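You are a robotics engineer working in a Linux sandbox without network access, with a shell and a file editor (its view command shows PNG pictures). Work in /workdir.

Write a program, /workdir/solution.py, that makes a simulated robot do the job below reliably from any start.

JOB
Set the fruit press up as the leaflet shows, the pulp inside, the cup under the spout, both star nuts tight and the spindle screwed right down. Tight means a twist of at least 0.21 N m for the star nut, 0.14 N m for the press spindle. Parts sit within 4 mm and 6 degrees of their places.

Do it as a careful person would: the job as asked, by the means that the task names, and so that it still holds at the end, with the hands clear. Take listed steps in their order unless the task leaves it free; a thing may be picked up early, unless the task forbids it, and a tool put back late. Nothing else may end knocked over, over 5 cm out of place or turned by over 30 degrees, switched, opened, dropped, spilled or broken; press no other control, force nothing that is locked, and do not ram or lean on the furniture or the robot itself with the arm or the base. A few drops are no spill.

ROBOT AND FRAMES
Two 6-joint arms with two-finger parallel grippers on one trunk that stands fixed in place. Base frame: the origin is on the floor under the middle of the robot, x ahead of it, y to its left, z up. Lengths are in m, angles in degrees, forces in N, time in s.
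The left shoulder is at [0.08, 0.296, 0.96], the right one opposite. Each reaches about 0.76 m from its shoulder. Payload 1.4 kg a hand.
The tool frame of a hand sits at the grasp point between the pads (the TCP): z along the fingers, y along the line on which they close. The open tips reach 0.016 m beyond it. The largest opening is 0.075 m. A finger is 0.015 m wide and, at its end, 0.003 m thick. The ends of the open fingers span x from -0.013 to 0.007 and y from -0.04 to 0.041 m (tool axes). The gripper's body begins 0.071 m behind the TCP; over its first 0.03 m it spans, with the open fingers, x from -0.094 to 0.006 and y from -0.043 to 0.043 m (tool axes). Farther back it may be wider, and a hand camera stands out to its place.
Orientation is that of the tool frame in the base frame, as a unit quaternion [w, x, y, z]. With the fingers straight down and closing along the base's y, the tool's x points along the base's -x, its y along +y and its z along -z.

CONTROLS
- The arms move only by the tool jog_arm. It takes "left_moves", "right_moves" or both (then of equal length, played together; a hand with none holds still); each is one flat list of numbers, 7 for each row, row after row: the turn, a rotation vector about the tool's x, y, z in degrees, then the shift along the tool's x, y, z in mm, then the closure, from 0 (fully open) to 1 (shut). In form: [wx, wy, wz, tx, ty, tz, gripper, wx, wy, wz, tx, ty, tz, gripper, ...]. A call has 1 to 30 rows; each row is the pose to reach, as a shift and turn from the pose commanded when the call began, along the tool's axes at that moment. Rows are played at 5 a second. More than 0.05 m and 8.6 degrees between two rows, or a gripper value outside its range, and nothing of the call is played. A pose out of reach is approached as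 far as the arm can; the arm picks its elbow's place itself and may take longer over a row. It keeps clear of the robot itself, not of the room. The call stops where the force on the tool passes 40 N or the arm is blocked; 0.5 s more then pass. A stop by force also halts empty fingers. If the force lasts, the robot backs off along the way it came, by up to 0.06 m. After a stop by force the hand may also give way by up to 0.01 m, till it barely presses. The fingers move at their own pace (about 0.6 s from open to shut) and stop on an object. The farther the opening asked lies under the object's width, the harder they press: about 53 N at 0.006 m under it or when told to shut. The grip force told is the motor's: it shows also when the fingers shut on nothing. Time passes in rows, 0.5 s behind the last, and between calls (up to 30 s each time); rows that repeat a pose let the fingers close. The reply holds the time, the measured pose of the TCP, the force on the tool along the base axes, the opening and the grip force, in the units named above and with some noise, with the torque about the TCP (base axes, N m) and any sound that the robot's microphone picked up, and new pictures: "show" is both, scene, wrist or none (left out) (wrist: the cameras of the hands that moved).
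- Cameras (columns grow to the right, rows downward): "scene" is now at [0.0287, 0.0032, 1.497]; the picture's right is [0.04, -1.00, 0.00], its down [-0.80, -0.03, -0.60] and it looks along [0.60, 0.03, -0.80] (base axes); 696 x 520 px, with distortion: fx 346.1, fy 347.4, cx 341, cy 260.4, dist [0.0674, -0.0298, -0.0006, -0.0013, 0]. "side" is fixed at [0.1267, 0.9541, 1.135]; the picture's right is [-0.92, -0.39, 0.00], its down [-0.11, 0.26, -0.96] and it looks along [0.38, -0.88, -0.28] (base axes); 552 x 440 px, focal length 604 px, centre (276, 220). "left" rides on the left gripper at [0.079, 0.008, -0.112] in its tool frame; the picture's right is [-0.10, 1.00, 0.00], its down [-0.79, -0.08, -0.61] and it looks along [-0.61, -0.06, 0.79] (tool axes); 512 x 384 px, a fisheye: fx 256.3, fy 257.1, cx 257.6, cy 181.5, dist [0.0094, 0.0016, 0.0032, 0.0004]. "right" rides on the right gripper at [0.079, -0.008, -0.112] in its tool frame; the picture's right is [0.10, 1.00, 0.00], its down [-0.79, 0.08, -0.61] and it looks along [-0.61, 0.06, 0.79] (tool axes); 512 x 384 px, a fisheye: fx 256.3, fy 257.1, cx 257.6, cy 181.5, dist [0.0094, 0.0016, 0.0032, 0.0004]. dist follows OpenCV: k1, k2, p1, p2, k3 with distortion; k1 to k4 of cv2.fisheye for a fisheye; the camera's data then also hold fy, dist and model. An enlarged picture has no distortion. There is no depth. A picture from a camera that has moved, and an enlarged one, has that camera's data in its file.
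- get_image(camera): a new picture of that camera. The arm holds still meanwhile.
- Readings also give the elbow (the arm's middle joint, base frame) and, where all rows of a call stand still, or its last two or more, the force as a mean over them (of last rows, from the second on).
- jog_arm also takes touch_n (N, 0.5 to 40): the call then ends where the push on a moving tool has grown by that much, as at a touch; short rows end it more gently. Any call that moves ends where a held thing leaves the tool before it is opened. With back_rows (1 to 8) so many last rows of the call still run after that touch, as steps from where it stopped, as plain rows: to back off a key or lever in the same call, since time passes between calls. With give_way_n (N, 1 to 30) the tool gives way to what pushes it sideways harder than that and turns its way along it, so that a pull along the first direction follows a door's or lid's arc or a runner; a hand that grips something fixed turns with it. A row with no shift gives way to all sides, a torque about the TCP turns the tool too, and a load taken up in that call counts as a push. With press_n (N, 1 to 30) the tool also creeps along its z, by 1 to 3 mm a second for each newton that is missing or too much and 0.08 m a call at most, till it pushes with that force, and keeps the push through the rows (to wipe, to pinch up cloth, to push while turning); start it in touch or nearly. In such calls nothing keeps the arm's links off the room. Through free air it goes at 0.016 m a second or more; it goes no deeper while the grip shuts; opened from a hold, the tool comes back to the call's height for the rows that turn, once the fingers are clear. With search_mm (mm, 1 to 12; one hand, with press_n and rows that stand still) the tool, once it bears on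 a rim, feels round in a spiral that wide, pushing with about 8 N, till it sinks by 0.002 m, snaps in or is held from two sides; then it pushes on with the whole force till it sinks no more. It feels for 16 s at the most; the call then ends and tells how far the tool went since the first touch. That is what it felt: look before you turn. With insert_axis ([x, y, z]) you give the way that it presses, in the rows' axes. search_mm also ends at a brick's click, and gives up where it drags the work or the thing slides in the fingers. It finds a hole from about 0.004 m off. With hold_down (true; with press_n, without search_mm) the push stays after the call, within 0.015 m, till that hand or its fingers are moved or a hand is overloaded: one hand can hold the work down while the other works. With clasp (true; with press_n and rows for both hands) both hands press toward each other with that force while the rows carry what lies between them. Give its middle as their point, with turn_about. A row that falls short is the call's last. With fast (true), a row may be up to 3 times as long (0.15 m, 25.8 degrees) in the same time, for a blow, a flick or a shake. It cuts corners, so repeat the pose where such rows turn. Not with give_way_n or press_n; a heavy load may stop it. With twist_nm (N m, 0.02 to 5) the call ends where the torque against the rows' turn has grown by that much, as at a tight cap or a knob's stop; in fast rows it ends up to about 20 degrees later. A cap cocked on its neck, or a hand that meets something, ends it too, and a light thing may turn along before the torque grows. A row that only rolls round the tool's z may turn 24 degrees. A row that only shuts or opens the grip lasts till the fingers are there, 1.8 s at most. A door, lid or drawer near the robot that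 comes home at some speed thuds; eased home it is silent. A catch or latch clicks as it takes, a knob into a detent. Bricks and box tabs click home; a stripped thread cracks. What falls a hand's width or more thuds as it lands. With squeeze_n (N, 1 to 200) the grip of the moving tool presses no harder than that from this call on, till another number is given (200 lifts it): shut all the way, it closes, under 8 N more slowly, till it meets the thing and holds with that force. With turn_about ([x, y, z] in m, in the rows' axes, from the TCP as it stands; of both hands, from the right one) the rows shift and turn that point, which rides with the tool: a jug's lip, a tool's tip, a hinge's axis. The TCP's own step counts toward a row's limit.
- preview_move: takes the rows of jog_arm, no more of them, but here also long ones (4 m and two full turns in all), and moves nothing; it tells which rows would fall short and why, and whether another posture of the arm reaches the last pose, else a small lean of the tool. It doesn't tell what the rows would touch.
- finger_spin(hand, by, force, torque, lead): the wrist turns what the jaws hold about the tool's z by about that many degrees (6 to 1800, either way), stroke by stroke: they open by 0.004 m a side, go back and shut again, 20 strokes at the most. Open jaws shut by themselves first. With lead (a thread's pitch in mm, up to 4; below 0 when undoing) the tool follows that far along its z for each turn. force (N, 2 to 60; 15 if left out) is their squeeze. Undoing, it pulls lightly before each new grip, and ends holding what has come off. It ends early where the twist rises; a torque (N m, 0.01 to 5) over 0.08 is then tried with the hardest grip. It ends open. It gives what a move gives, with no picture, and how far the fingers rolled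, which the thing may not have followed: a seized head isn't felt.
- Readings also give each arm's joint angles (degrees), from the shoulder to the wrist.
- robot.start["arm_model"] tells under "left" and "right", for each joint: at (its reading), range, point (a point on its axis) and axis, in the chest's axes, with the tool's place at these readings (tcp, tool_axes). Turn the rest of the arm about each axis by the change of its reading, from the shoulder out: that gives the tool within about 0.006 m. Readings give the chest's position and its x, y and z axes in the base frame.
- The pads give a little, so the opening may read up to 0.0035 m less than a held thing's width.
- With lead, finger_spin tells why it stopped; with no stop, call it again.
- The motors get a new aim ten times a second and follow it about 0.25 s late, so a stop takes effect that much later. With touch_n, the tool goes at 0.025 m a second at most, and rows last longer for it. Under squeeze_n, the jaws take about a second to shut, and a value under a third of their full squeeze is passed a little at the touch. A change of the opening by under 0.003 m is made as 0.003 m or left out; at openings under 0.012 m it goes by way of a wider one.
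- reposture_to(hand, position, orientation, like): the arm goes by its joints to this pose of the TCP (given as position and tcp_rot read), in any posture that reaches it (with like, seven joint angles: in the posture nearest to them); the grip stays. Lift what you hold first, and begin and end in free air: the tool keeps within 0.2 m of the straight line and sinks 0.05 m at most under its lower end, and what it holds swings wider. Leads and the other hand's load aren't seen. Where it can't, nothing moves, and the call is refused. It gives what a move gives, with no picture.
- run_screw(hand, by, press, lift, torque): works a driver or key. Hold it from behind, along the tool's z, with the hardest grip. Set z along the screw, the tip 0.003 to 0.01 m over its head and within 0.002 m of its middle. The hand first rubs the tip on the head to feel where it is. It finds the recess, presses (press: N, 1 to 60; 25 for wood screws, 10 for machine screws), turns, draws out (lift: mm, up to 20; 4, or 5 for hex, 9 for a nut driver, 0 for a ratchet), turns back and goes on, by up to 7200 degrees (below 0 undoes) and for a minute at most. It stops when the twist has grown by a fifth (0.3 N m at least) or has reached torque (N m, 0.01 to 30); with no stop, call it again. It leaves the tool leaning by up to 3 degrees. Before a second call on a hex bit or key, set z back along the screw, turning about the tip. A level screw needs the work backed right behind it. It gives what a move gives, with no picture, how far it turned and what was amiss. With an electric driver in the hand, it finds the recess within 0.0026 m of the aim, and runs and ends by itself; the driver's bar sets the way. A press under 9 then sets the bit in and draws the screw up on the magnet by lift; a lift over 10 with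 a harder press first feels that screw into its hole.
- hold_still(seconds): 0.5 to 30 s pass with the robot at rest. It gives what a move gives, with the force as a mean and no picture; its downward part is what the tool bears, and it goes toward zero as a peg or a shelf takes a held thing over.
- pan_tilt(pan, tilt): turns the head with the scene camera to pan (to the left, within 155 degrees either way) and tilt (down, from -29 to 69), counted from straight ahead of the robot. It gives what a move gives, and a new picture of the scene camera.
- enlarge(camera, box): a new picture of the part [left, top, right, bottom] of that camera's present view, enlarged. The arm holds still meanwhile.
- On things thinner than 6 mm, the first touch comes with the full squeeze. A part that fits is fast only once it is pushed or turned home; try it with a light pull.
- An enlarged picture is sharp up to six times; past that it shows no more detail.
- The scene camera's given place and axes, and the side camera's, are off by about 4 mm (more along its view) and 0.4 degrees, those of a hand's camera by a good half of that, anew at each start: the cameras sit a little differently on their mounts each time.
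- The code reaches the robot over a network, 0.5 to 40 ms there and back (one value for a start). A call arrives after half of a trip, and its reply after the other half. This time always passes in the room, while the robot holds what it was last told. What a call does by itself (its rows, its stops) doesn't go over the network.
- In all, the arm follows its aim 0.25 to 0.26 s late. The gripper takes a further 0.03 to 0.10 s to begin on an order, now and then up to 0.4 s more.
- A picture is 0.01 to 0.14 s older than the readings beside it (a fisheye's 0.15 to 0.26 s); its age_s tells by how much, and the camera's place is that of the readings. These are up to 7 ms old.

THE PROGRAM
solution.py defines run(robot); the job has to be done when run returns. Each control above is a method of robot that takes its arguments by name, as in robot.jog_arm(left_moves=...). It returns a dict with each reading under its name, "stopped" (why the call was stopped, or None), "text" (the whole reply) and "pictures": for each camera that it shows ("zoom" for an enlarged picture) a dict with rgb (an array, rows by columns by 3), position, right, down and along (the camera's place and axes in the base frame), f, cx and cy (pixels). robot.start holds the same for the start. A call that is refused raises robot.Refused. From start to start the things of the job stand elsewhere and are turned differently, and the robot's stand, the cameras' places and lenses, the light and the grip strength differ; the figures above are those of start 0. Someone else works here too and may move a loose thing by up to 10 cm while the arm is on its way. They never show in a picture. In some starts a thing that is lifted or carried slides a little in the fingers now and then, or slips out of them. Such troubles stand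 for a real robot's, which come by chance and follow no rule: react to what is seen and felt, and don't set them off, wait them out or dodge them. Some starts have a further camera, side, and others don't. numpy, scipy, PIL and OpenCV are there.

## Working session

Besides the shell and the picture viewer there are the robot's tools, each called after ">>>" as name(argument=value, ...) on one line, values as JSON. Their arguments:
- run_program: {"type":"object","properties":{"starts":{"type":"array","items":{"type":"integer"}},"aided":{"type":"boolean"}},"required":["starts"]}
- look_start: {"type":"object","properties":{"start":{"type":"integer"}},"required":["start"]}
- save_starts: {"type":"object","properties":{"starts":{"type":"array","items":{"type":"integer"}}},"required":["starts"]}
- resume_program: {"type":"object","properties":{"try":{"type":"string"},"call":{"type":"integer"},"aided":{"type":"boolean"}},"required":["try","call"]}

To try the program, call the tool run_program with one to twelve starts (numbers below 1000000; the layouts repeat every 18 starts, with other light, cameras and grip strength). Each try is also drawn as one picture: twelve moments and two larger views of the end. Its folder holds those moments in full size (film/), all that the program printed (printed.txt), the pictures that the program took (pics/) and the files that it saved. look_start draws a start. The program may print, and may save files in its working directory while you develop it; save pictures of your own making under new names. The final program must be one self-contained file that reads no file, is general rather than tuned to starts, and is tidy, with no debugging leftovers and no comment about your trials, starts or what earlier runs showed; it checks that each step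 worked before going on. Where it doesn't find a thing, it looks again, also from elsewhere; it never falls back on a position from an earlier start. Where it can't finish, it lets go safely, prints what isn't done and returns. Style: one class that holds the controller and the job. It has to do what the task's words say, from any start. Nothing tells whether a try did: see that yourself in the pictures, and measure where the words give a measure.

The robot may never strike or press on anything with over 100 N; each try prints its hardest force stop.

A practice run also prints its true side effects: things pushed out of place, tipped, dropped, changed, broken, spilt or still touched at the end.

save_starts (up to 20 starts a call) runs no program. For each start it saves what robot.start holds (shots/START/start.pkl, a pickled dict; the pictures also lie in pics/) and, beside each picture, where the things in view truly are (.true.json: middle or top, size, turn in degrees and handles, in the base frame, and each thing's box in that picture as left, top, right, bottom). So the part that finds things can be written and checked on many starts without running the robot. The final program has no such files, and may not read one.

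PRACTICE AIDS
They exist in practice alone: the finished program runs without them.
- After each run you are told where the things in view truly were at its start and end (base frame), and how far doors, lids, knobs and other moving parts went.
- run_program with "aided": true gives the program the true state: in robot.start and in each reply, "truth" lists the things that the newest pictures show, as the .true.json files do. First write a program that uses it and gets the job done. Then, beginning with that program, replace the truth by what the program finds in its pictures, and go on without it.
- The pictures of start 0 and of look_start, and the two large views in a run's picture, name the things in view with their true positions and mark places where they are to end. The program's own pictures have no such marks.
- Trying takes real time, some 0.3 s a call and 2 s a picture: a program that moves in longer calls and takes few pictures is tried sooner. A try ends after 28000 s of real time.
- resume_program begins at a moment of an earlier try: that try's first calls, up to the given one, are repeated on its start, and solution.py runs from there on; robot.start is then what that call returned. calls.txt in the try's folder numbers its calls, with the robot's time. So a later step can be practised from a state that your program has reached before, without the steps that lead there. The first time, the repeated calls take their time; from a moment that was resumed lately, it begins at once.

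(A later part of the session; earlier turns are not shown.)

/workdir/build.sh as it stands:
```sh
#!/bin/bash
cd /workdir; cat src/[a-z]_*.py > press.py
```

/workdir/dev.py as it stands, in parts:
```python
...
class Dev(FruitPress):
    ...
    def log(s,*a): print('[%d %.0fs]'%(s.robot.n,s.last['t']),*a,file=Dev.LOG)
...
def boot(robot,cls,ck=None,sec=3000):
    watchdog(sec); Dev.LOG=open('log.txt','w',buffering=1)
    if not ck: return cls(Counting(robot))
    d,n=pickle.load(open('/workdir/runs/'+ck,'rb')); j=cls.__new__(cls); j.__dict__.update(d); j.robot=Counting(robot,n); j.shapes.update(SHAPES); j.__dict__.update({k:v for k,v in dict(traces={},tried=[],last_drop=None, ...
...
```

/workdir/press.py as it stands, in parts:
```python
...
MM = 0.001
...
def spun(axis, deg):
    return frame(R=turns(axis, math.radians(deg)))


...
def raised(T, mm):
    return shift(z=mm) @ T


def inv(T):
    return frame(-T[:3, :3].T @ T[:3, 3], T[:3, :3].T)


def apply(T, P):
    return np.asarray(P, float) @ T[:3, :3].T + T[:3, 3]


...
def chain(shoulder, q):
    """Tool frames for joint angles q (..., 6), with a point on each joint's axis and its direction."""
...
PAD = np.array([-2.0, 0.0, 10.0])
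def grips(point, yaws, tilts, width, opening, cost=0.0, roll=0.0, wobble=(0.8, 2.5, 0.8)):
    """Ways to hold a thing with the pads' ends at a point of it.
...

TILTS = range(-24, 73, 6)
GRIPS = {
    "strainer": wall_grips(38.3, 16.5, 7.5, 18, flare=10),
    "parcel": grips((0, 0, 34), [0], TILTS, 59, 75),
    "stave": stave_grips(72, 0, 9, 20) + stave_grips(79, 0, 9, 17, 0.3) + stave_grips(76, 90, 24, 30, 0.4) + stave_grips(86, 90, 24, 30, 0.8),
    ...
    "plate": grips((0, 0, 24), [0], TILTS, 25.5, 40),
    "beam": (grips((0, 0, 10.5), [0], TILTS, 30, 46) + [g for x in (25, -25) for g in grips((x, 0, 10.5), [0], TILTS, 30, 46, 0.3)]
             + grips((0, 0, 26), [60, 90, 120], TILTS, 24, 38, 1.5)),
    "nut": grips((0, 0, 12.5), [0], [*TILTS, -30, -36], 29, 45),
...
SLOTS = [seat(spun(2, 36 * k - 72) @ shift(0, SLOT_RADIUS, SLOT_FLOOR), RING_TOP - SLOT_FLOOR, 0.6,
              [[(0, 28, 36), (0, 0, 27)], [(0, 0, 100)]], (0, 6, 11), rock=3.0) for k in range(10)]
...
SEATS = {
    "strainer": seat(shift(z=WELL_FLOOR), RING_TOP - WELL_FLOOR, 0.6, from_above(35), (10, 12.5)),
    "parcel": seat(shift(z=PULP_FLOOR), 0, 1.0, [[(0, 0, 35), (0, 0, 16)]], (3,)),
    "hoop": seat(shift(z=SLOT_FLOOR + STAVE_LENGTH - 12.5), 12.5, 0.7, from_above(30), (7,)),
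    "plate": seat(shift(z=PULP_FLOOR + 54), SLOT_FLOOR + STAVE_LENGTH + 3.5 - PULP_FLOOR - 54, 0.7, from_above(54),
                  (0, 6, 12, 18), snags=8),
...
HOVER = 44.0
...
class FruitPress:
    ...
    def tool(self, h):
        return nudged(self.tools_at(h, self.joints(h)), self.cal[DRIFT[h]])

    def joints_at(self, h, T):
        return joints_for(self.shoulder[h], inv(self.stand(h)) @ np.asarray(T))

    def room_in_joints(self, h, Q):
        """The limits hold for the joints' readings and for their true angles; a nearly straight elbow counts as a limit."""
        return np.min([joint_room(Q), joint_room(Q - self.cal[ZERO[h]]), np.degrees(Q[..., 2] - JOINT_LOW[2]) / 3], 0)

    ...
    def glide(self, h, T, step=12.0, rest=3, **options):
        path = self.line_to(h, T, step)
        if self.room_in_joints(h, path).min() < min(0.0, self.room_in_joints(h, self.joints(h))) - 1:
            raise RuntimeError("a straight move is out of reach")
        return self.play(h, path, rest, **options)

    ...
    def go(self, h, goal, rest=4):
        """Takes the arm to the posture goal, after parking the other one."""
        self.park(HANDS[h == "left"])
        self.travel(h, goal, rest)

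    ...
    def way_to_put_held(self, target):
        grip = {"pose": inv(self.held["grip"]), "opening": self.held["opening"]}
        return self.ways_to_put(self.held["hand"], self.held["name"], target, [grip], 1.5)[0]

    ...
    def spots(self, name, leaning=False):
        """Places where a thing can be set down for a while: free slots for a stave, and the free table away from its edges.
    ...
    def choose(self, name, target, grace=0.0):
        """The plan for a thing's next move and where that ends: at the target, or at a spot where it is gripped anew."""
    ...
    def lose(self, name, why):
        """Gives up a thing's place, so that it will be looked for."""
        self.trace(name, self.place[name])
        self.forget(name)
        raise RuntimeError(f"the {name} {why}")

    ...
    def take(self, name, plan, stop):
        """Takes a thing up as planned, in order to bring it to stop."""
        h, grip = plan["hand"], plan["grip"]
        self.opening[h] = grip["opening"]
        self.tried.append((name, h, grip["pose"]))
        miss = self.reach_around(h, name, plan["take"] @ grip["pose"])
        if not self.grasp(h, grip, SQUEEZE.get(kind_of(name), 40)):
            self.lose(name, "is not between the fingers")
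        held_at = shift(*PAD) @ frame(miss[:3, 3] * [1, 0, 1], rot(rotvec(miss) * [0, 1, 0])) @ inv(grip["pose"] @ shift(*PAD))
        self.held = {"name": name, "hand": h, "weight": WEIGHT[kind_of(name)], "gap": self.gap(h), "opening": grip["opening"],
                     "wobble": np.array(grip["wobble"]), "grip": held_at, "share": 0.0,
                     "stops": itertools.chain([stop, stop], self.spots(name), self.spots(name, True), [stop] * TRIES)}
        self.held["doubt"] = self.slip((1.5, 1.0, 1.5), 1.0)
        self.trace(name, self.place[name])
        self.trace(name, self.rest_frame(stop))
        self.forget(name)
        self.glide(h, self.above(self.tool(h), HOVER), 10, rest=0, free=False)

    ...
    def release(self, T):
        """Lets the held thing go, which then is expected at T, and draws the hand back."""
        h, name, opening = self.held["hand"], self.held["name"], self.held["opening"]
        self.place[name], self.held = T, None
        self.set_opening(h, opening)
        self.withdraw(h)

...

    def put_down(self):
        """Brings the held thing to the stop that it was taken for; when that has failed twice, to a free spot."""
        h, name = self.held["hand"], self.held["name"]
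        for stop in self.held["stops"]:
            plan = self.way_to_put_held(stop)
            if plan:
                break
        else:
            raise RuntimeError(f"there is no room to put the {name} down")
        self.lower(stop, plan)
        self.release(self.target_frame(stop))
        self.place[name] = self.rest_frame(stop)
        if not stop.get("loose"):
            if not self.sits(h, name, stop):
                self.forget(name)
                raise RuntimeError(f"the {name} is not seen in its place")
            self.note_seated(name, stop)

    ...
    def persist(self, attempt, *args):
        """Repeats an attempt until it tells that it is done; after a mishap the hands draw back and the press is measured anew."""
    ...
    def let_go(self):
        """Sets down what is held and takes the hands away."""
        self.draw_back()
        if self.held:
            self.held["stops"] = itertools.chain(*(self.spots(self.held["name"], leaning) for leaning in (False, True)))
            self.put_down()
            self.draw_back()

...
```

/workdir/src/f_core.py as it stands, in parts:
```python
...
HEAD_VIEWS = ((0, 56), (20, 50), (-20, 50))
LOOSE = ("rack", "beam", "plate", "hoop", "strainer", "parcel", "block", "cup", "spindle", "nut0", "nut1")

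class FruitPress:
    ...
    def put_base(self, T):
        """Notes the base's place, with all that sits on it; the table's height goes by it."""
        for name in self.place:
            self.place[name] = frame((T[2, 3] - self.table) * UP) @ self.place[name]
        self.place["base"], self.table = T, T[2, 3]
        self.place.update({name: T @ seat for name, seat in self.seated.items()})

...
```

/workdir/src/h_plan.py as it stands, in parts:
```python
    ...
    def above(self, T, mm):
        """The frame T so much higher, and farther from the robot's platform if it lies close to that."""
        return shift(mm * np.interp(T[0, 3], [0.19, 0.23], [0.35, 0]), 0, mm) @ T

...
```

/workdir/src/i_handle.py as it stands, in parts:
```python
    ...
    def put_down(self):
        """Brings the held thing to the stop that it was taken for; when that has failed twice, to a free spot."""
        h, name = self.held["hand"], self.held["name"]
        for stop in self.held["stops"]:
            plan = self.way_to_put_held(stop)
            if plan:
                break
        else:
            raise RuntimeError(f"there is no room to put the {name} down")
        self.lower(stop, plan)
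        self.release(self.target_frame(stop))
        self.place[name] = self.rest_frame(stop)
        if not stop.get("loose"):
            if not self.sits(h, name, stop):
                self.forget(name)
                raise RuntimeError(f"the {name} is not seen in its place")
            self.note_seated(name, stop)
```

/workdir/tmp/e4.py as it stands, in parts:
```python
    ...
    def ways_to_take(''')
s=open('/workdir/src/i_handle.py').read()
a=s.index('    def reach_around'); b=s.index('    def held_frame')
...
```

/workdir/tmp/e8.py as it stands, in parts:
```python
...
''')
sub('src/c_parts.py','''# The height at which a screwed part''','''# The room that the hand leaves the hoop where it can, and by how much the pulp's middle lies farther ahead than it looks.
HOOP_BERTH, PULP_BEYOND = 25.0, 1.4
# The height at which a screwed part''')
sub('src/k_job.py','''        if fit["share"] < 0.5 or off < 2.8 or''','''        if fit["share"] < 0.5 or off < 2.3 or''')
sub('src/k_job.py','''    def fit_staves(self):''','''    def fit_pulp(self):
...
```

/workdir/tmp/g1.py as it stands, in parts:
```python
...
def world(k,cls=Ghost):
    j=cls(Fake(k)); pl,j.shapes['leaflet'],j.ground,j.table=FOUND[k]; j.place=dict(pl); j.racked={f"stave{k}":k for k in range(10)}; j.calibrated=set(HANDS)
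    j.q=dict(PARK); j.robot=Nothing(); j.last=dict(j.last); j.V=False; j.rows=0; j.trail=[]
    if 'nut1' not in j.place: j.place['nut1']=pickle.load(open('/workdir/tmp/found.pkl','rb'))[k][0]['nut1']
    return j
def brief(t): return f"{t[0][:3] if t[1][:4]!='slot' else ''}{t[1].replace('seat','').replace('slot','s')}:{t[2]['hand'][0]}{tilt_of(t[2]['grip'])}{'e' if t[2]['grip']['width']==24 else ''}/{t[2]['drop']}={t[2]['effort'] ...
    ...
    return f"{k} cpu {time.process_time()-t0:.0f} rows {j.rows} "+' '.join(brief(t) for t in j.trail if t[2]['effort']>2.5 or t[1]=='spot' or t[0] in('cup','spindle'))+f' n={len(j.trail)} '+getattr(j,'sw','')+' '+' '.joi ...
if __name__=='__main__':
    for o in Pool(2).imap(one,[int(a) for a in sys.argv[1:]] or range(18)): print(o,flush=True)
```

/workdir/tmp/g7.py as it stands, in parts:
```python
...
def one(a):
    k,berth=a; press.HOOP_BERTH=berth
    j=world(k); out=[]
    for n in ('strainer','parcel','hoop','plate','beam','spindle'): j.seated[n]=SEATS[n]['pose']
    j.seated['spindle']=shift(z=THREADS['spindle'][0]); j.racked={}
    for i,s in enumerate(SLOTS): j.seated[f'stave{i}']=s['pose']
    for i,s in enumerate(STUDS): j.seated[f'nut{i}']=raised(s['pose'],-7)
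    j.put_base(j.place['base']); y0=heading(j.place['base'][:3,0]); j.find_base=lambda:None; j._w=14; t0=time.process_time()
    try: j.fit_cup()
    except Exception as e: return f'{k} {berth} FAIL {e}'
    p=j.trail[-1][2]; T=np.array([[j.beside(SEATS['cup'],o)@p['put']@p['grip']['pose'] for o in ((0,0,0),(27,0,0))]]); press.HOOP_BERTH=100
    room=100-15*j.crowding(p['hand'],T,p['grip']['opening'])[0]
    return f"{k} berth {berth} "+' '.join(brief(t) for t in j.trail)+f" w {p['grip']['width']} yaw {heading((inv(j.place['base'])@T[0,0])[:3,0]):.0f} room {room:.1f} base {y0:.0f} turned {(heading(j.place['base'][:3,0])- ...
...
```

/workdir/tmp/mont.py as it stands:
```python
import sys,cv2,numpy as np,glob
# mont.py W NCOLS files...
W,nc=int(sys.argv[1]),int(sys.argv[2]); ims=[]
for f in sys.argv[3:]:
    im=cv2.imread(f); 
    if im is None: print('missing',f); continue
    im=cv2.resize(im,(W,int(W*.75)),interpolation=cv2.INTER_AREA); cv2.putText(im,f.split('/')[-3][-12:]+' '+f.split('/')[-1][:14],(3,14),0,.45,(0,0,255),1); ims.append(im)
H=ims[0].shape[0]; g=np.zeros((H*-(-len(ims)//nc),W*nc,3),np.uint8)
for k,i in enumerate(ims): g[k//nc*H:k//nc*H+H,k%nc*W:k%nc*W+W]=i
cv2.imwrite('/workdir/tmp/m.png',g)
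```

```bash
cd /workdir; ls runs/050_start90/pics | grep png | sort -n | tail -22 | tr '\n' ' '; tail -75 runs/050_start90/calls.txt | tr '\n' ';'; python tmp/mont.py 380 4 $(ls runs/050_start90/pics | grep png | sort -n | tail -20 | head -12 | sed 's#^#runs/050_start90/pics/#'); cat tmp/ends.py
```

```text
705_zoom.png 709_scene.png 710_zoom.png 714_zoom.png 718_zoom.png 720_zoom.png 724_scene.png 725_zoom.png 730_zoom.png 734_zoom.png 739_scene.png 740_zoom.png 746_zoom.png 752_zoom.png 757_scene.png 758_zoom.png 759_scene.png 760_zoom.png 761_scene.png 762_zoom.png 763_scene.png 764_zoom.png 640 1124.9 s jog_arm;641 1127.0 s jog_arm;642 1128.6 s jog_arm;643 1130.1 s jog_arm;644 1131.8 s jog_arm;645 1136.4 s jog_arm;646 1137.1 s reposture_to;647 1138.1 s hold_still;648 1138.1 s enlarge;649 1142.7 s jog_arm;650 1143.5 s reposture_to;651 1144.5 s hold_still;652 1145.5 s hold_still;653 1145.5 s enlarge;654 1146.6 s hold_still;655 1146.6 s enlarge;656 1148.2 s jog_arm;657 1153.8 s jog_arm;658 1154.5 s reposture_to;659 1155.5 s pan_tilt;660 1155.5 s enlarge;661 1158.7 s jog_arm;662 1159.4 s reposture_to;663 1160.5 s hold_still;664 1160.5 s enlarge;665 1166.5 s jog_arm;666 1167.3 s reposture_to;667 1168.3 s hold_still;668 1168.3 s enlarge;669 1169.4 s hold_still;670 1169.4 s enlarge;671 1171.0 s jog_arm;672 1177.2 s jog_arm;673 1178.0 s reposture_to;674 1179.0 s pan_tilt;675 1179.0 s enlarge;676 1186.7 s jog_arm;677 1187.6 s jog_arm;678 1188.3 s reposture_to;679 1189.4 s hold_still;680 1189.4 s enlarge;681 1193.0 s jog_arm;682 1193.8 s reposture_to;683 1194.8 s hold_still;684 1194.9 s enlarge;685 1197.8 s jog_arm;686 1204.9 s jog_arm;687 1209.4 s jog_arm;688 1210.1 s reposture_to;689 1211.1 s pan_tilt;690 1211.2 s enlarge;691 1219.1 s jog_arm;692 1222.6 s jog_arm;693 1223.3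 s reposture_to;694 1224.3 s hold_still;695 1225.4 s hold_still;696 1225.4 s enlarge;697 1228.9 s jog_arm;698 1229.7 s reposture_to;699 1230.7 s hold_still;700 1231.7 s hold_still;701 1232.7 s hold_still;702 1232.7 s enlarge;703 1235.3 s jog_arm;704 1242.8 s jog_arm;705 1247.0 s jog_arm;706 1247.7 s reposture_to;707 1248.7 s pan_tilt;708 1248.7 s enlarge;709 1250.4 s pan_tilt;710 1250.5 s enlarge;711 1251.8 s pan_tilt;712 1251.9 s enlarge;713 1253.2 s pan_tilt;714 1253.3 s enlarge;import sys,glob,os,cv2,numpy as np
ims=[]
for r in sorted(glob.glob(f'/workdir/runs/{sys.argv[1]}_*')):
    if r[-2:] in sys.argv[2:]: continue
    f=sorted([f for f in os.listdir(r+'/pics') if f.endswith('png')],key=lambda f:int(f.split('_')[0]))[-1]; im=cv2.imread(r+'/pics/'+f); h,w=im.shape[:2]
    im=cv2.resize(im[:,w//2-int(h*.42):w//2+int(h*.42)],(380,452),interpolation=cv2.INTER_AREA); cv2.putText(im,r[-7:],(3,16),0,.6,(0,0,255),2); ims.append(im)
n=4 if len(ims)>10 else 5 if len(ims)>8 else 4; ims+= [0*ims[0]]*(-len(ims)%n)
cv2.imwrite('m.png',np.vstack([np.hstack(ims[k:k+n]) for k in range(0,len(ims),n)]))
```

View /workdir/tmp/m.png

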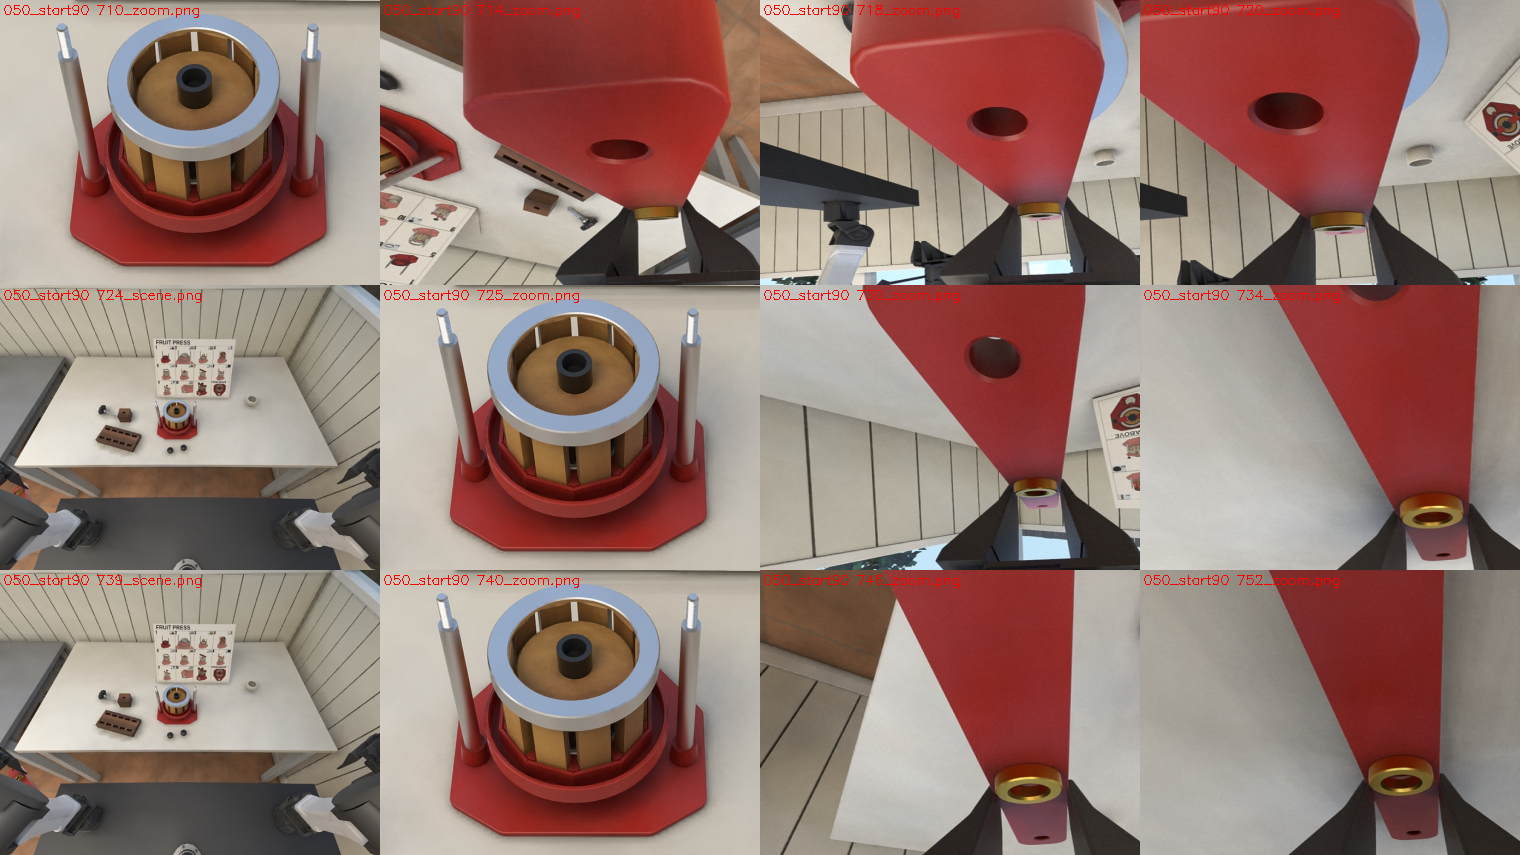

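View /workdir/runs/050_start90/film.png

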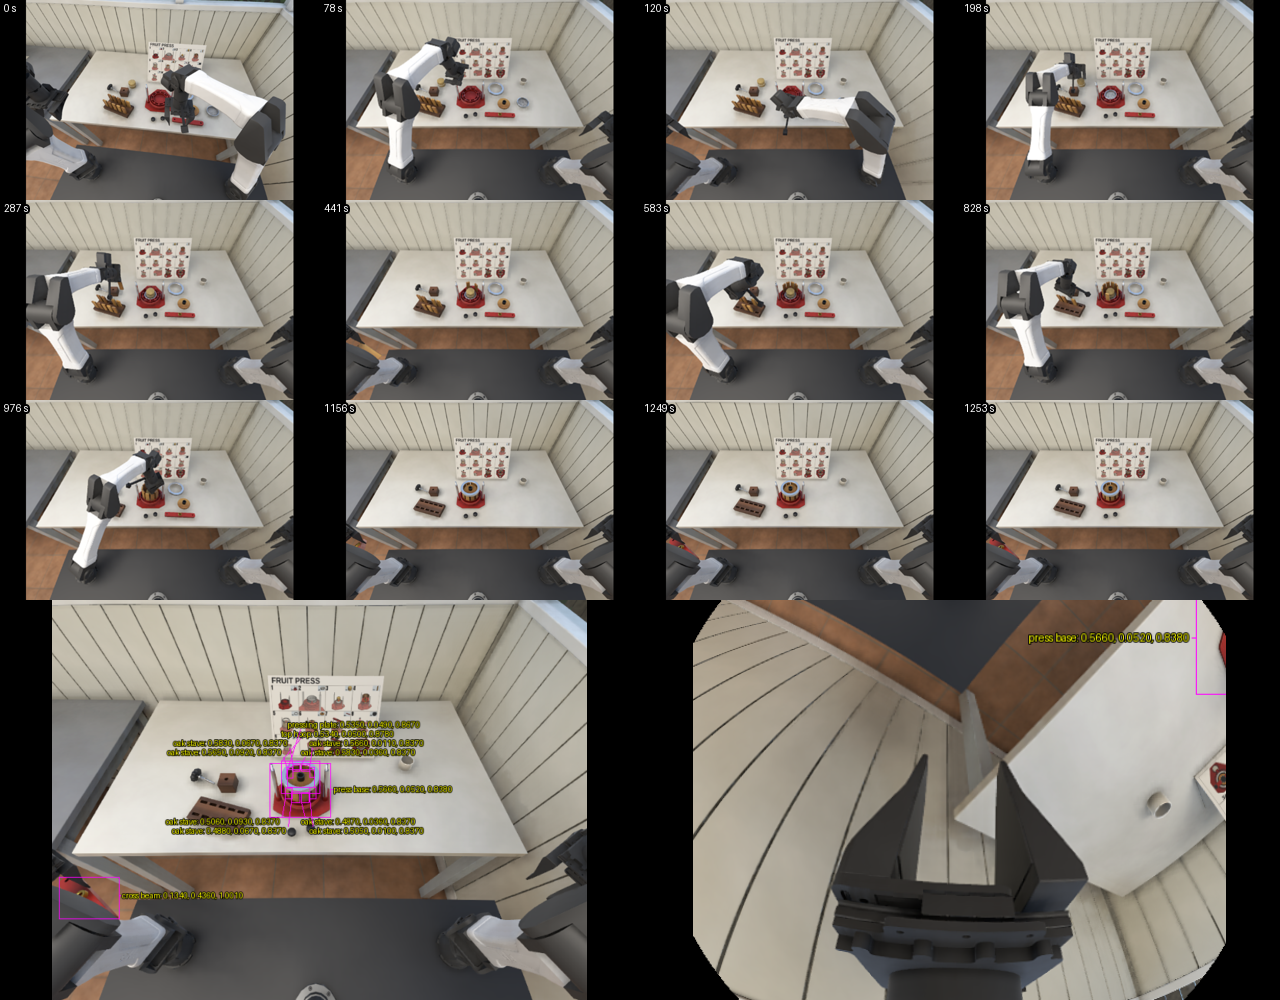

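```bash
cd /workdir; sed -n 596,640p runs/050_start90/calls.txt | tr '\n' ';'; ls runs/050_start90/pics | grep png | sort -n | tail -38 | head -17 | tr '\n' ' '; python tmp/mont.py 380 4 $(ls runs/050_start90/pics | grep png | sort -n | tail -33 | head -12 | sed 's#^#runs/050_start90/pics/#'); sed -n 1,30p src/f_core.py; grep -n "def route" -A60 src/f_core.py; cat > tmp/g9.py <<'E'
from g1 import *
def one(k):
    j=world(k)
    for n in ('strainer','parcel','hoop','plate'): j.seated[n]=SEATS[n]['pose']
    j.racked={}
    for i,s in enumerate(SLOTS): j.seated[f'stave{i}']=s['pose']
    j.put_base(j.place['base']); j.find_base=lambda:None
    j.persist(j.advance,'beam',SEATS['beam'])
    return f"{k} "+' '.join(brief(t)+f" x {apply(t[2]['grip']['pose'],PAD*MM)[0]*1e3:.0f} w {t[2]['grip']['width']}" for t in j.trail)
if __name__=='__main__':
    for o in Pool(2).imap(one,[int(a) for a in sys.argv[1:]] or range(18)): print(o,flush=True)
E
cd tmp; timeout 100 python g9.py
```

```text
596 1035.1 s enlarge;597 1042.7 s jog_arm;598 1044.2 s jog_arm;599 1044.9 s reposture_to;600 1046.0 s hold_still;601 1047.0 s hold_still;602 1048.0 s hold_still;603 1048.0 s enlarge;604 1050.0 s jog_arm;605 1052.1 s jog_arm;606 1053.6 s jog_arm;607 1055.4 s jog_arm;608 1058.1 s jog_arm;609 1058.8 s reposture_to;610 1059.8 s hold_still;611 1059.8 s enlarge;612 1067.1 s jog_arm;613 1071.5 s jog_arm;614 1072.2 s reposture_to;615 1073.2 s hold_still;616 1073.2 s enlarge;617 1076.1 s jog_arm;618 1077.1 s hold_still;619 1077.1 s enlarge;620 1079.2 s jog_arm;621 1080.9 s jog_arm;622 1087.4 s jog_arm;623 1089.2 s jog_arm;624 1091.5 s jog_arm;625 1092.6 s jog_arm;626 1095.0 s jog_arm;627 1096.0 s hold_still;628 1096.0 s enlarge;629 1103.3 s jog_arm;630 1105.2 s jog_arm;631 1106.0 s reposture_to;632 1112.8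 s jog_arm;633 1118.3 s jog_arm;634 1119.1 s reposture_to;635 1120.1 s hold_still;636 1121.1 s hold_still;637 1122.1 s hold_still;638 1123.1 s hold_still;639 1123.2 s enlarge;640 1124.9 s jog_arm;596_zoom.png 600_zoom.png 611_zoom.png 618_zoom.png 629_zoom.png 633_zoom.png 636_zoom.png 644_zoom.png 651_zoom.png 659_zoom.png 664_zoom.png 667_zoom.png 677_zoom.png 688_zoom.png 697_zoom.png 703_zoom.png 705_zoom.png 

# ---------------------------------------------------------------- the controller and the job

# What is calibrated. For each arm: its joints' zero errors, their backlash, its camera's mount, its own stand, and
# what error is left in the present posture. Then the scene camera's mount and the place of the base.
ZERO, LASH, MOUNT, STAND, DRIFT = ({h: np.arange(6) + 6 * k + 30 * i for i, h in enumerate(HANDS)} for k in range(5))
MOUNT["scene"], BASE = np.arange(60, 66), np.arange(66, 72)
DRIFT_SPREAD = spread(0.35, 0.05)
PARK = {h: np.radians([60 * SIDE[h], -15, 110, 80, 0, 0]) for h in HANDS}
PLATFORM = prism(oblong(-400, 160, -440, 440), 785, 850)
# The arms stop where, by their readings, they come this near to the platform.
GUARD = 0.011
NO_GAP = 0.03
HOVER = 44.0
EASY = 5.0
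TRIES = 8
HEAD_VIEWS = ((0, 56), (20, 50), (-20, 50))
LOOSE = ("rack", "beam", "plate", "hoop", "strainer", "parcel", "block", "cup", "spindle", "nut0", "nut1")


class FruitPress:
    """A step that cannot be done raises RuntimeError."""

    def __init__(self, robot):
        self.robot = robot
        self.random = np.random.default_rng(0)
        chest = np.array(robot.start["chest position"])
        self.shoulder = {h: chest + [0.06, 0.3 * SIDE[h], 0] for h in HANDS}
        arm = np.r_[np.radians([1.5, 1.2, 1.2, 2.5, 2.5, 2.5, 0.12, 0.08, 0.06, 0.06, 0.08, 0.1]), spread(2, 0.3),
347:    def route(self, h, goal):
348-        """A clear path from the present posture to goal: direct, over lifted postures, or over the best of these varied."""
349-        start, zero, carried, opening = self.joints(h), self.cal[ZERO[h]], self.carried(h), max(self.gap(h), self.opening[h])
350-        ends, ends_at = self.clearance(h, [start, goal], opening, carried=carried), self.tools_at(h, [start, goal])[:, :3, 3]
351-
352-        def lifted(t, mm):
353-            return self.joints_at(h, raised(self.tools_at(h, start + t * (goal - start)), mm))
354-
355-        options = [np.zeros((0, 6))] + [[lifted(t, mm) for t in at] for mm in (25, 55, 95, 150) for at in ([0.5], [0, 1], [0, 0.5, 1])]
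356-        best = (np.inf,)
357-        for k in range(len(options) + 250):
358-            vias = options[k] if k < len(options) else best[2] + self.random.normal(0, 0.1, best[2].shape) * (self.random.random(best[2].shape) < 0.4)
359-            vias = np.clip(vias, JOINT_LOW + [0.08, 0.08, 0.2, 0.08, 0.08, 0.08] + zero.clip(0), JOINT_HIGH - 0.08 + zero.clip(max=0))
360-            path = self.joint_path(h, [start, *vias, goal])
361-            fine = np.vstack([path, (path[1:] + path[:-1]) / 2])
362-            away = np.linalg.norm(self.tools_at(h, fine)[:, :3, 3] - ends_at[:, None], axis=2)
363-            need = np.minimum(0.02 if h in self.calibrated else 0.029, (ends[:, None] - 0.002 + 0.15 * away).min(0))
364-            short = (need - self.clearance(h, fine, opening, carried=carried)).clip(0)
365-            if short.max() < (1 if k < len(options) else 2.5) * MM:
366-                return path
367-            if len(vias) > 1 and short.sum() < best[0]:
368-                best = (short.sum(), short.max(), vias, path)
369-        if best[1] > 8 * MM:
370-            raise RuntimeError("there is no clear way for the arm")
371-        return best[3]
372-
373-    def travel(self, h, goal, rest):
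374-        for _ in range(3):
375-            if h in self.adrift:
376-                self.fix_aim(h)
377-            if self.play(h, self.route(h, goal), rest):
378-                self.fix_aim(h)
379-                return
380-        raise RuntimeError("the arm is blocked")
381-
382-    def go(self, h, goal, rest=4):
383-        """Takes the arm to the posture goal, after parking the other one."""
384-        self.park(HANDS[h == "left"])
385-        self.travel(h, goal, rest)
386-
387-    def parked(self, h):
388-        return np.abs(self.q[h] - PARK[h]).max() < math.radians(10)
389-
390-    def park(self, *hands):
391-        for h in hands:
392-            if not self.parked(h):
393-                self.travel(h, PARK[h] + self.cal[ZERO[h]], 0)
0 bea:l54e/0=2.8 x 0 w 24
1 bea:r24/0=1.2 x 0 w 30
2 bea:r24/0=1.5 x 25 w 30
3 bea:r18/0=1.1 x 0 w 30
4 bea:l24/0=1.0 x 0 w 30
5 bea:r12/0=1.0 x 0 w 30
6 bea:r24/0=1.1 x 0 w 30
7 bea:r24/0=1.2 x 0 w 30
8 bea:l48/0=1.3 x 0 w 30
9 bea:l48/0=1.3 x 0 w 30
10 bea:r30/0=1.3 x 0 w 30
11 bea:r12/0=0.9 x 0 w 30
12 bea:l48/0=1.2 x 0 w 30
13 bea:r12/0=0.9 x 0 w 30
14 bea:r24/0=1.1 x 0 w 30
15 bea:r54e/0=3.2 x 0 w 24
16 bea:r54e/0=2.8 x 0 w 24
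17 bea:r24/0=1.2 x 0 w 30
```

View /workdir/tmp/m.png

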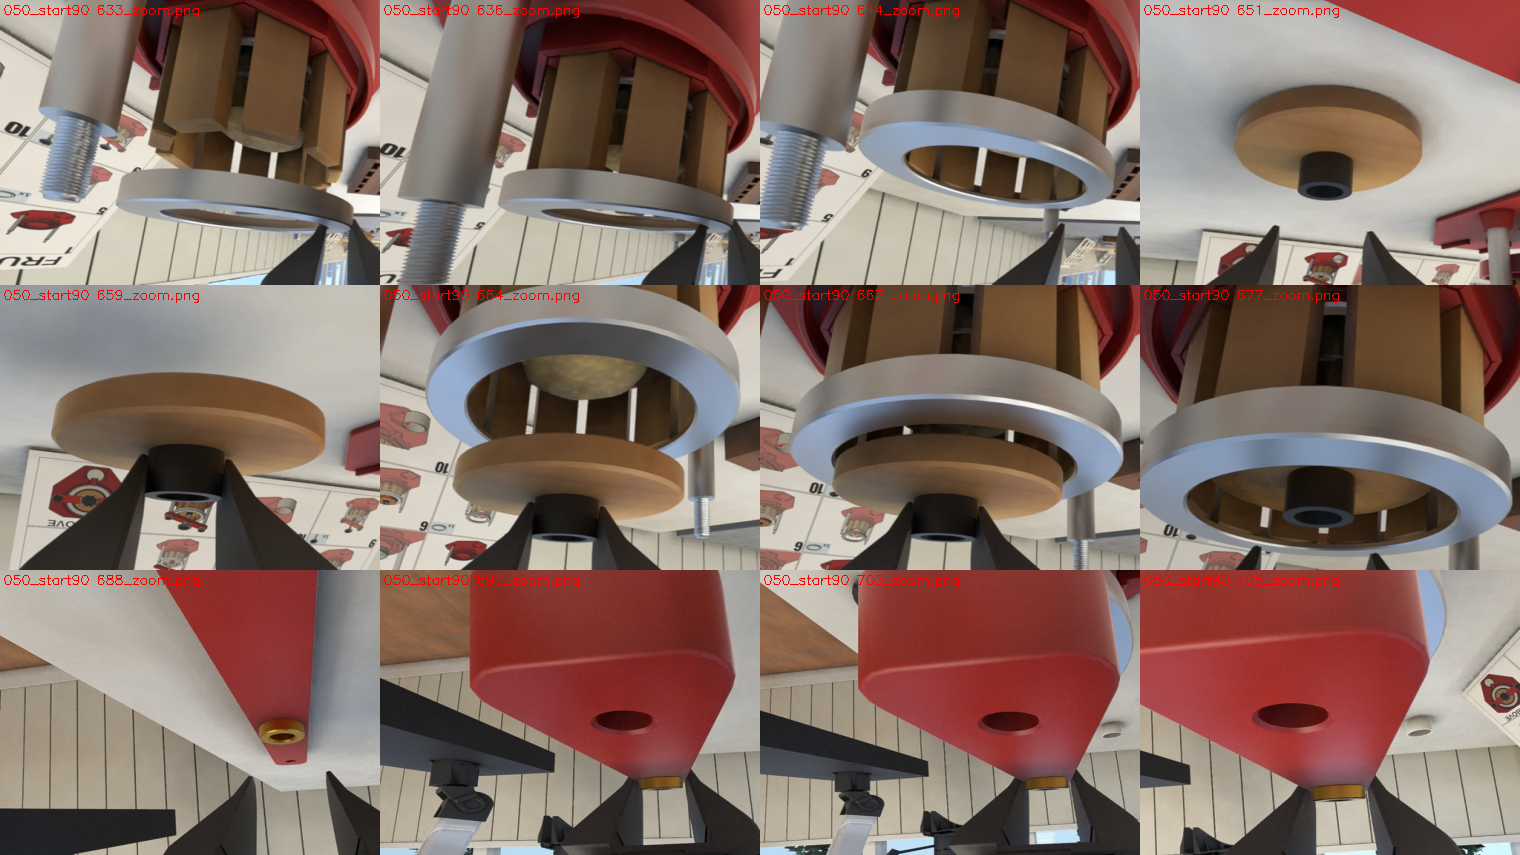

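```bash
cd /workdir; cat > tmp/e10.py <<'E'
def sub(f,a,b):
    s=open(f).read(); assert s.count(a)==1,(f,a,s.count(a)); open(f,'w').write(s.replace(a,b))
sub('src/c_parts.py','''TILTS = range(-24, 73, 6)
''','''TILTS = range(-24, 73, 6)
# Tilted farther along the beam, the hand would have the beam's end right before its camera.
BEAM_TILTS = range(-24, 49, 6)
''')
sub('src/c_parts.py','''    "beam": (grips((0, 0, 10.5), [0], TILTS, 30, 46) + [g for x in (25, -25) for g in grips((x, 0, 10.5), [0], TILTS, 30, 46, 0.3)]
''','''    "beam": ([g for x, cost in ((0, 0.0), (25, 0.3), (-25, 0.3)) for g in grips((x, 0, 10.5), [0], BEAM_TILTS, 30, 46, cost)]
''')
sub('src/i_handle.py','''"grip": held_at, "share": 0.0,''','''"grip": held_at, "taken": held_at, "share": 0.0,''')
sub('src/i_handle.py','''    def put_down(self):''','''    def set_aside(self):
        """Lowers the held thing onto the free table the way it was taken, which levels one that has tipped, and lets it go."""
        h, name = self.held["hand"], self.held["name"]
        self.held["grip"] = self.held["taken"]
        for spot in itertools.chain(self.spots(name), self.spots(name, True)):
            plan = spot.get("loose") and self.way_to_put_held(spot)
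            if plan:
                goal = spot["pose"] @ plan["put"] @ inv(self.held["grip"])
                heights = self.joints_at(h, [raised(goal, mm) for mm in (100, 70, HOVER)])
                self.go(h, heights[np.argmax(self.room_in_joints(h, heights).clip(max=4))])
                self.glide(h, goal, 4, free=False)
                self.release(spot["pose"])
                self.place[name] = spot["rest"]
                return
        raise RuntimeError(f"there is no room to put the {name} down")

    def put_down(self):''')
sub('src/i_handle.py','''        else:
            raise RuntimeError(f"there is no room to put the {name} down")
        self.lower''','''        else:
            self.set_aside()
            self.lose(name, "had to be set aside")
        self.lower''')
sub('src/k_job.py','''            self.held["stops"] = itertools.chain(*(self.spots(self.held["name"], leaning) for leaning in (False, True)))
            self.put_down()
''','''            self.set_aside()
''')
E
python tmp/e10.py && ./build.sh; grep -n "def glide" -A22 press.py
cat > solution.py <<'E'
import sys; sys.path.insert(0,'/workdir')
from dev import *
def run(robot):
    j=boot(robot,Dev,None,520)
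    try:
        j.persist(j.prepare)
        j.take('beam',*j.choose('beam',SEATS['beam']))
        j.held['stops']=iter(()); j.held['grip']=j.held['grip']@spun(1,40)
        j.persist(j.advance,'beam',SEATS['beam']); j.log('DONE')
    except Exception: j.log('FAILED',traceback.format_exc()[-900:])
    j.let_go()
E
python -c "import solution"; cd tmp; timeout 60 python g9.py
```

```text
1144:    def glide(self, h, T, step=12.0, rest=3, **options):
1145-        path = self.line_to(h, T, step)
1146-        if self.room_in_joints(h, path).min() < min(0.0, self.room_in_joints(h, self.joints(h))) - 1:
1147-            raise RuntimeError("a straight move is out of reach")
1148-        return self.play(h, path, rest, **options)
1149-
1150-    def settle(self, h, goal, tolerance, point=np.eye(4), tries=5):
1151-        """Brings a frame that rides with the tool to goal, moving only those joints that are worth their scatter.
1152-
1153-        A joint that sticks is aimed farther each time.
1154-        """
1155-        beyond = np.zeros(6)
1156-        for _ in range(tries):
1157-            q, now = self.joints(h), self.tool(h) @ point
1158-            error = gap_to(now, goal) / tolerance
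1159-            if norm(error[:2]) < 1 and np.abs(error).max() < 1:
1160-                return True
1161-            J, choices = jacobian(self.shoulder[h], q, apply(inv(self.stand(h)), now[:3, 3])) / tolerance[:, None], []
1162-            for moved in map(np.array, itertools.product((0, 1), repeat=6)):
1163-                A = J * moved
1164-                step = np.linalg.solve(A.T @ A + 50 * np.eye(6), A.T @ error)
1165-                step *= np.abs(step) > math.radians(0.08)
1166-                choices.append((np.sum((error - J @ step) ** 2) + np.sum((J * JOINT_SCATTER * (step != 0)) ** 2), step))
0 bea:l54e/0=2.8 x 0 w 24
1 bea:r24/0=1.2 x 0 w 30
2 bea:r24/0=1.5 x 25 w 30
3 bea:r18/0=1.1 x 0 w 30
4 bea:l24/0=1.0 x 0 w 30
5 bea:r12/0=1.0 x 0 w 30
6 bea:r24/0=1.1 x 0 w 30
7 bea:r24/0=1.2 x 0 w 30
8 bea:l48/0=1.3 x 0 w 30
9 bea:l48/0=1.3 x 0 w 30
10 bea:r30/0=1.3 x 0 w 30
11 bea:r12/0=0.9 x 0 w 30
12 bea:l48/0=1.2 x 0 w 30
13 bea:r12/0=0.9 x 0 w 30
14 bea:r24/0=1.1 x 0 w 30
15 bea:r54e/0=3.2 x 0 w 24
16 bea:r54e/0=2.8 x 0 w 24
17 bea:r24/0=1.2 x 0 w 30
```

>>> run_program(starts=[90,98], aided=true)

```text
start 90: the program crashed; ended at 208 s after 104 calls; force stops 0; side effects: press beam is still touched; picture: runs/051_start90/film.png
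truly, at the start (base frame, m): press base middle [0.566, 0.052, 0.838], turned 90.0 degrees; oak stave middle [0.458, 0.413, 0.791], turned -107.0 degrees; oak stave middle [0.447, 0.378, 0.791], turned -107.0 degrees; oak stave middle [0.436, 0.344, 0.791], turned -107.0 degrees; oak stave middle [0.426, 0.31, 0.791], turned -107.0 degrees; oak stave middle [0.415, 0.275, 0.791], turned -107.0 degrees; oak stave middle [0.507, 0.397, 0.791], turned -107.0 degrees; oak stave middle [0.497, 0.363, 0.791], turned -107.0 degrees; oak stave middle [0.486, 0.329, 0.791], turned -107.0 degrees; oak stave middle [0.475, 0.294, 0.791], turned -107.0 degrees; oak stave middle [0.464, 0.26, 0.791], turned -107.0 degrees; strainer dish middle [0.505, -0.325, 0.749], turned 101.0 degrees; apple pulp parcel middle [0.682, 0.289, 0.767], turned -139.0 degrees; top hoop middle [0.636, -0.141, 0.748], turned -93.0 degrees; pressing plate middle [0.498, -0.188, 0.757], turned 93.0 degrees; cross beam middle [0.406, -0.149, 0.752], turned -92.0 degrees
truly, at the end (base frame, m): press base middle [0.566, 0.052, 0.838], turned 90.0 degrees; oak stave middle [0.458, 0.413, 0.791], turned -107.0 degrees; oak stave middle [0.447, 0.378, 0.791], turned -107.0 degrees; oak stave middle [0.436, 0.344, 0.791], turned -107.0 degrees; oak stave middle [0.426, 0.31, 0.791], turned -107.0 degrees; oak stave middle [0.415, 0.275, 0.791], turned -107.0 degrees; oak stave middle [0.507, 0.397, 0.791], turned -107.0 degrees; oak stave middle [0.497, 0.363, 0.791], turned -107.0 degrees; oak stave middle [0.486, 0.329, 0.791], turned -107.0 degrees; oak stave middle [0.475, 0.294, 0.791], turned -107.0 degrees; oak stave middle [0.464, 0.26, 0.791], turned -107.0 degrees; strainer dish middle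 [0.505, -0.325, 0.749], turned 101.0 degrees; apple pulp parcel middle [0.682, 0.289, 0.767], turned -139.0 degrees; top hoop middle [0.636, -0.141, 0.748], turned -93.0 degrees; pressing plate middle [0.498, -0.188, 0.757], turned 93.0 degrees; cross beam middle [0.138, 0.442, 1.017], turned 61.0 degrees
Trying again: there is no room to put the beam down.
Trying again: there is no room to put the beam down.
Trying again: there is no room to put the beam down.
Trying again: there is no room to put the beam down.
Trying again: there is no room to put the beam down.
Trying again: there is no room to put the beam down.
Trying again: there is no room to put the beam down.
Trying again: there is no room to put the beam down.
Traceback (most recent call last):
  File "solution.py", line 11, in run
    j.let_go()
    ~~~~~~~~^^
  File "/workdir/press.py", line 2189, in let_go
    self.set_aside()
    ~~~~~~~~~~~~~~^^
  File "/workdir/press.py", line 1930, in set_aside
    raise RuntimeError(f"there is no room to put the {name} down")
RuntimeError: there is no room to put the beam down

start 98: the program ran to its end; ended at 286 s after 146 calls; force stops 0; side effects: none; picture: runs/051_start98/film.png
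truly, at the start (base frame, m): press base middle [0.437, 0.013, 0.838], turned -89.0 degrees; oak stave middle [0.333, 0.353, 0.791], turned -95.0 degrees; oak stave middle [0.33, 0.317, 0.791], turned -95.0 degrees; oak stave middle [0.327, 0.281, 0.791], turned -95.0 degrees; oak stave middle [0.324, 0.245, 0.791], turned -95.0 degrees; oak stave middle [0.32, 0.209, 0.791], turned -95.0 degrees; oak stave middle [0.384, 0.348, 0.791], turned -95.0 degrees; oak stave middle [0.381, 0.313, 0.791], turned -95.0 degrees; oak stave middle [0.378, 0.277, 0.791], turned -95.0 degrees; oak stave middle [0.375, 0.241, 0.791], turned -95.0 degrees; oak stave middle [0.372, 0.205, 0.791], turned -95.0 degrees; strainer dish middle [0.43, -0.37, 0.749], turned 176.0 degrees; apple pulp parcel middle [0.616, 0.096, 0.767], turned -79.0 degrees; top hoop middle [0.554, -0.206, 0.748], turned -86.0 degrees; pressing plate middle [0.409, -0.186, 0.757], turned -98.0 degrees; cross beam middle [0.314, -0.262, 0.752], turned -87.0 degrees
truly, at the end (base frame, m): press base middle [0.437, 0.013, 0.838], turned -89.0 degrees; oak stave middle [0.333, 0.353, 0.791], turned -95.0 degrees; oak stave middle [0.33, 0.317, 0.791], turned -95.0 degrees; oak stave middle [0.327, 0.281, 0.791], turned -95.0 degrees; oak stave middle [0.324, 0.245, 0.791], turned -95.0 degrees; oak stave middle [0.32, 0.209, 0.791], turned -95.0 degrees; oak stave middle [0.384, 0.348, 0.791], turned -95.0 degrees; oak stave middle [0.381, 0.313, 0.791], turned -95.0 degrees; oak stave middle [0.378, 0.277, 0.791], turned -95.0 degrees; oak stave middle [0.375, 0.241, 0.791], turned -95.0 degrees; oak stave middle [0.372, 0.205, 0.791], turned -95.0 degrees; strainer dish middle [0.43, -0.37, 0.749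], turned 176.0 degrees; apple pulp parcel middle [0.616, 0.096, 0.767], turned -79.0 degrees; top hoop middle [0.554, -0.206, 0.748], turned -86.0 degrees; pressing plate middle [0.409, -0.186, 0.757], turned -98.0 degrees; cross beam middle [0.466, 0.014, 0.92], turned -89.0 degrees
Trying again: the beam had to be set aside.
```

```bash
cd /workdir; cat > tmp/e11.py <<'E'
import re
def sub(f,a,b):
    s=open(f).read(); assert s.count(a)==1,(f,a,s.count(a)); open(f,'w').write(s.replace(a,b))
s=open('src/i_handle.py').read(); a=s.index('    def set_aside(self):'); b=s.index('    def put_down(self):')
open('src/i_handle.py','w').write(s[:a]+'''    def put_back(self):
        """Lowers the held thing to where it was taken from, which levels one that has tipped, and lets it go."""
        h, (T, goal) = self.held["hand"], self.held["origin"]
        heights = self.joints_at(h, [self.above(goal, mm) for mm in (100, 70, HOVER)])
        self.go(h, heights[np.argmax(self.room_in_joints(h, heights).clip(max=4))])
        self.glide(h, goal, 4, free=False)
        self.release(T)

'''+s[b:])
sub('src/i_handle.py','"taken": held_at, "share": 0.0,','"share": 0.0, "origin": (self.place[name], self.tool(h)),')
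sub('src/i_handle.py','''            self.set_aside()
            self.lose(name, "had to be set aside")''','''            self.put_back()
            self.lose(name, "had to be put back")''')
sub('src/i_handle.py','when that has failed twice, to a free spot."""','when that has failed twice, to a free spot, or else back."""')
sub('src/k_job.py','self.set_aside()','self.put_back()')
E
python tmp/e11.py && ./build.sh; python -c "import solution"; grep -E "CHOOSE|SITS|PRINT|FOUND" runs/051_start*/log.txt | cut -c1-160 | grep -v "no room"
```

```text
runs/051_start90/log.txt:[70 144s] CHOOSE beam -> seat left tilt 48 w 30 drop 0 via (0, 0, 44) effort 2.4 at 401.5 -151.1
runs/051_start98/log.txt:[69 153s] CHOOSE beam -> seat left tilt 48 w 30 drop 0 via (0, 0, 44) effort 1.3 at 316.1 -263.8
runs/051_start98/log.txt:PRINT Trying again: the beam had to be set aside. 
runs/051_start98/log.txt:[112 231s] FOUND beam 486.7 332.0 738.0 lean 0
runs/051_start98/log.txt:[112 231s] CHOOSE beam -> seat left tilt 30 w 30 drop 0 via (0, 0, 44) effort 1.6 at 486.7 332.0
runs/051_start98/log.txt:[143 277s] SITS beam True -1.0 0.0 -1.0 targetTRUTH beam 0.1 1.0 -0.5 tilt 0 est 0.0 yaw -0.0 off -1.5 1.0 1.2
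```

>>> run_program(starts=[90], aided=true)

```text
start 90: the program ran to its end; ended at 386 s after 201 calls; force stops 0; side effects: none; picture: runs/052_start90/film.png
truly, at the start (base frame, m): press base middle [0.566, 0.052, 0.838], turned 90.0 degrees; oak stave middle [0.458, 0.413, 0.791], turned -107.0 degrees; oak stave middle [0.447, 0.378, 0.791], turned -107.0 degrees; oak stave middle [0.436, 0.344, 0.791], turned -107.0 degrees; oak stave middle [0.426, 0.31, 0.791], turned -107.0 degrees; oak stave middle [0.415, 0.275, 0.791], turned -107.0 degrees; oak stave middle [0.507, 0.397, 0.791], turned -107.0 degrees; oak stave middle [0.497, 0.363, 0.791], turned -107.0 degrees; oak stave middle [0.486, 0.329, 0.791], turned -107.0 degrees; oak stave middle [0.475, 0.294, 0.791], turned -107.0 degrees; oak stave middle [0.464, 0.26, 0.791], turned -107.0 degrees; strainer dish middle [0.505, -0.325, 0.749], turned 101.0 degrees; apple pulp parcel middle [0.682, 0.289, 0.767], turned -139.0 degrees; top hoop middle [0.636, -0.141, 0.748], turned -93.0 degrees; pressing plate middle [0.498, -0.188, 0.757], turned 93.0 degrees; cross beam middle [0.406, -0.149, 0.752], turned -92.0 degrees
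truly, at the end (base frame, m): press base middle [0.566, 0.052, 0.838], turned 90.0 degrees; oak stave middle [0.458, 0.413, 0.791], turned -107.0 degrees; oak stave middle [0.447, 0.378, 0.791], turned -107.0 degrees; oak stave middle [0.436, 0.344, 0.791], turned -107.0 degrees; oak stave middle [0.426, 0.31, 0.791], turned -107.0 degrees; oak stave middle [0.415, 0.275, 0.791], turned -107.0 degrees; oak stave middle [0.507, 0.397, 0.791], turned -107.0 degrees; oak stave middle [0.497, 0.363, 0.791], turned -107.0 degrees; oak stave middle [0.486, 0.329, 0.791], turned -107.0 degrees; oak stave middle [0.475, 0.294, 0.791], turned -107.0 degrees; oak stave middle [0.464, 0.26, 0.791], turned -107.0 degrees; strainer dish middle [0.505, -0.325, 0.749], turned 101.0 degrees; apple pulp parcel middle [0.682, 0.289, 0.767], turned -139.0 degrees; top hoop middle [0.636, -0.141, 0.748], turned -93.0 degrees; pressing plate middle [0.498, -0.188, 0.757], turned 93.0 degrees; cross beam middle [0.535, 0.052, 0.92], turned -90.0 degrees
Trying again: the beam had to be put back.
Trying again: the beam slipped out of the fingers.
```

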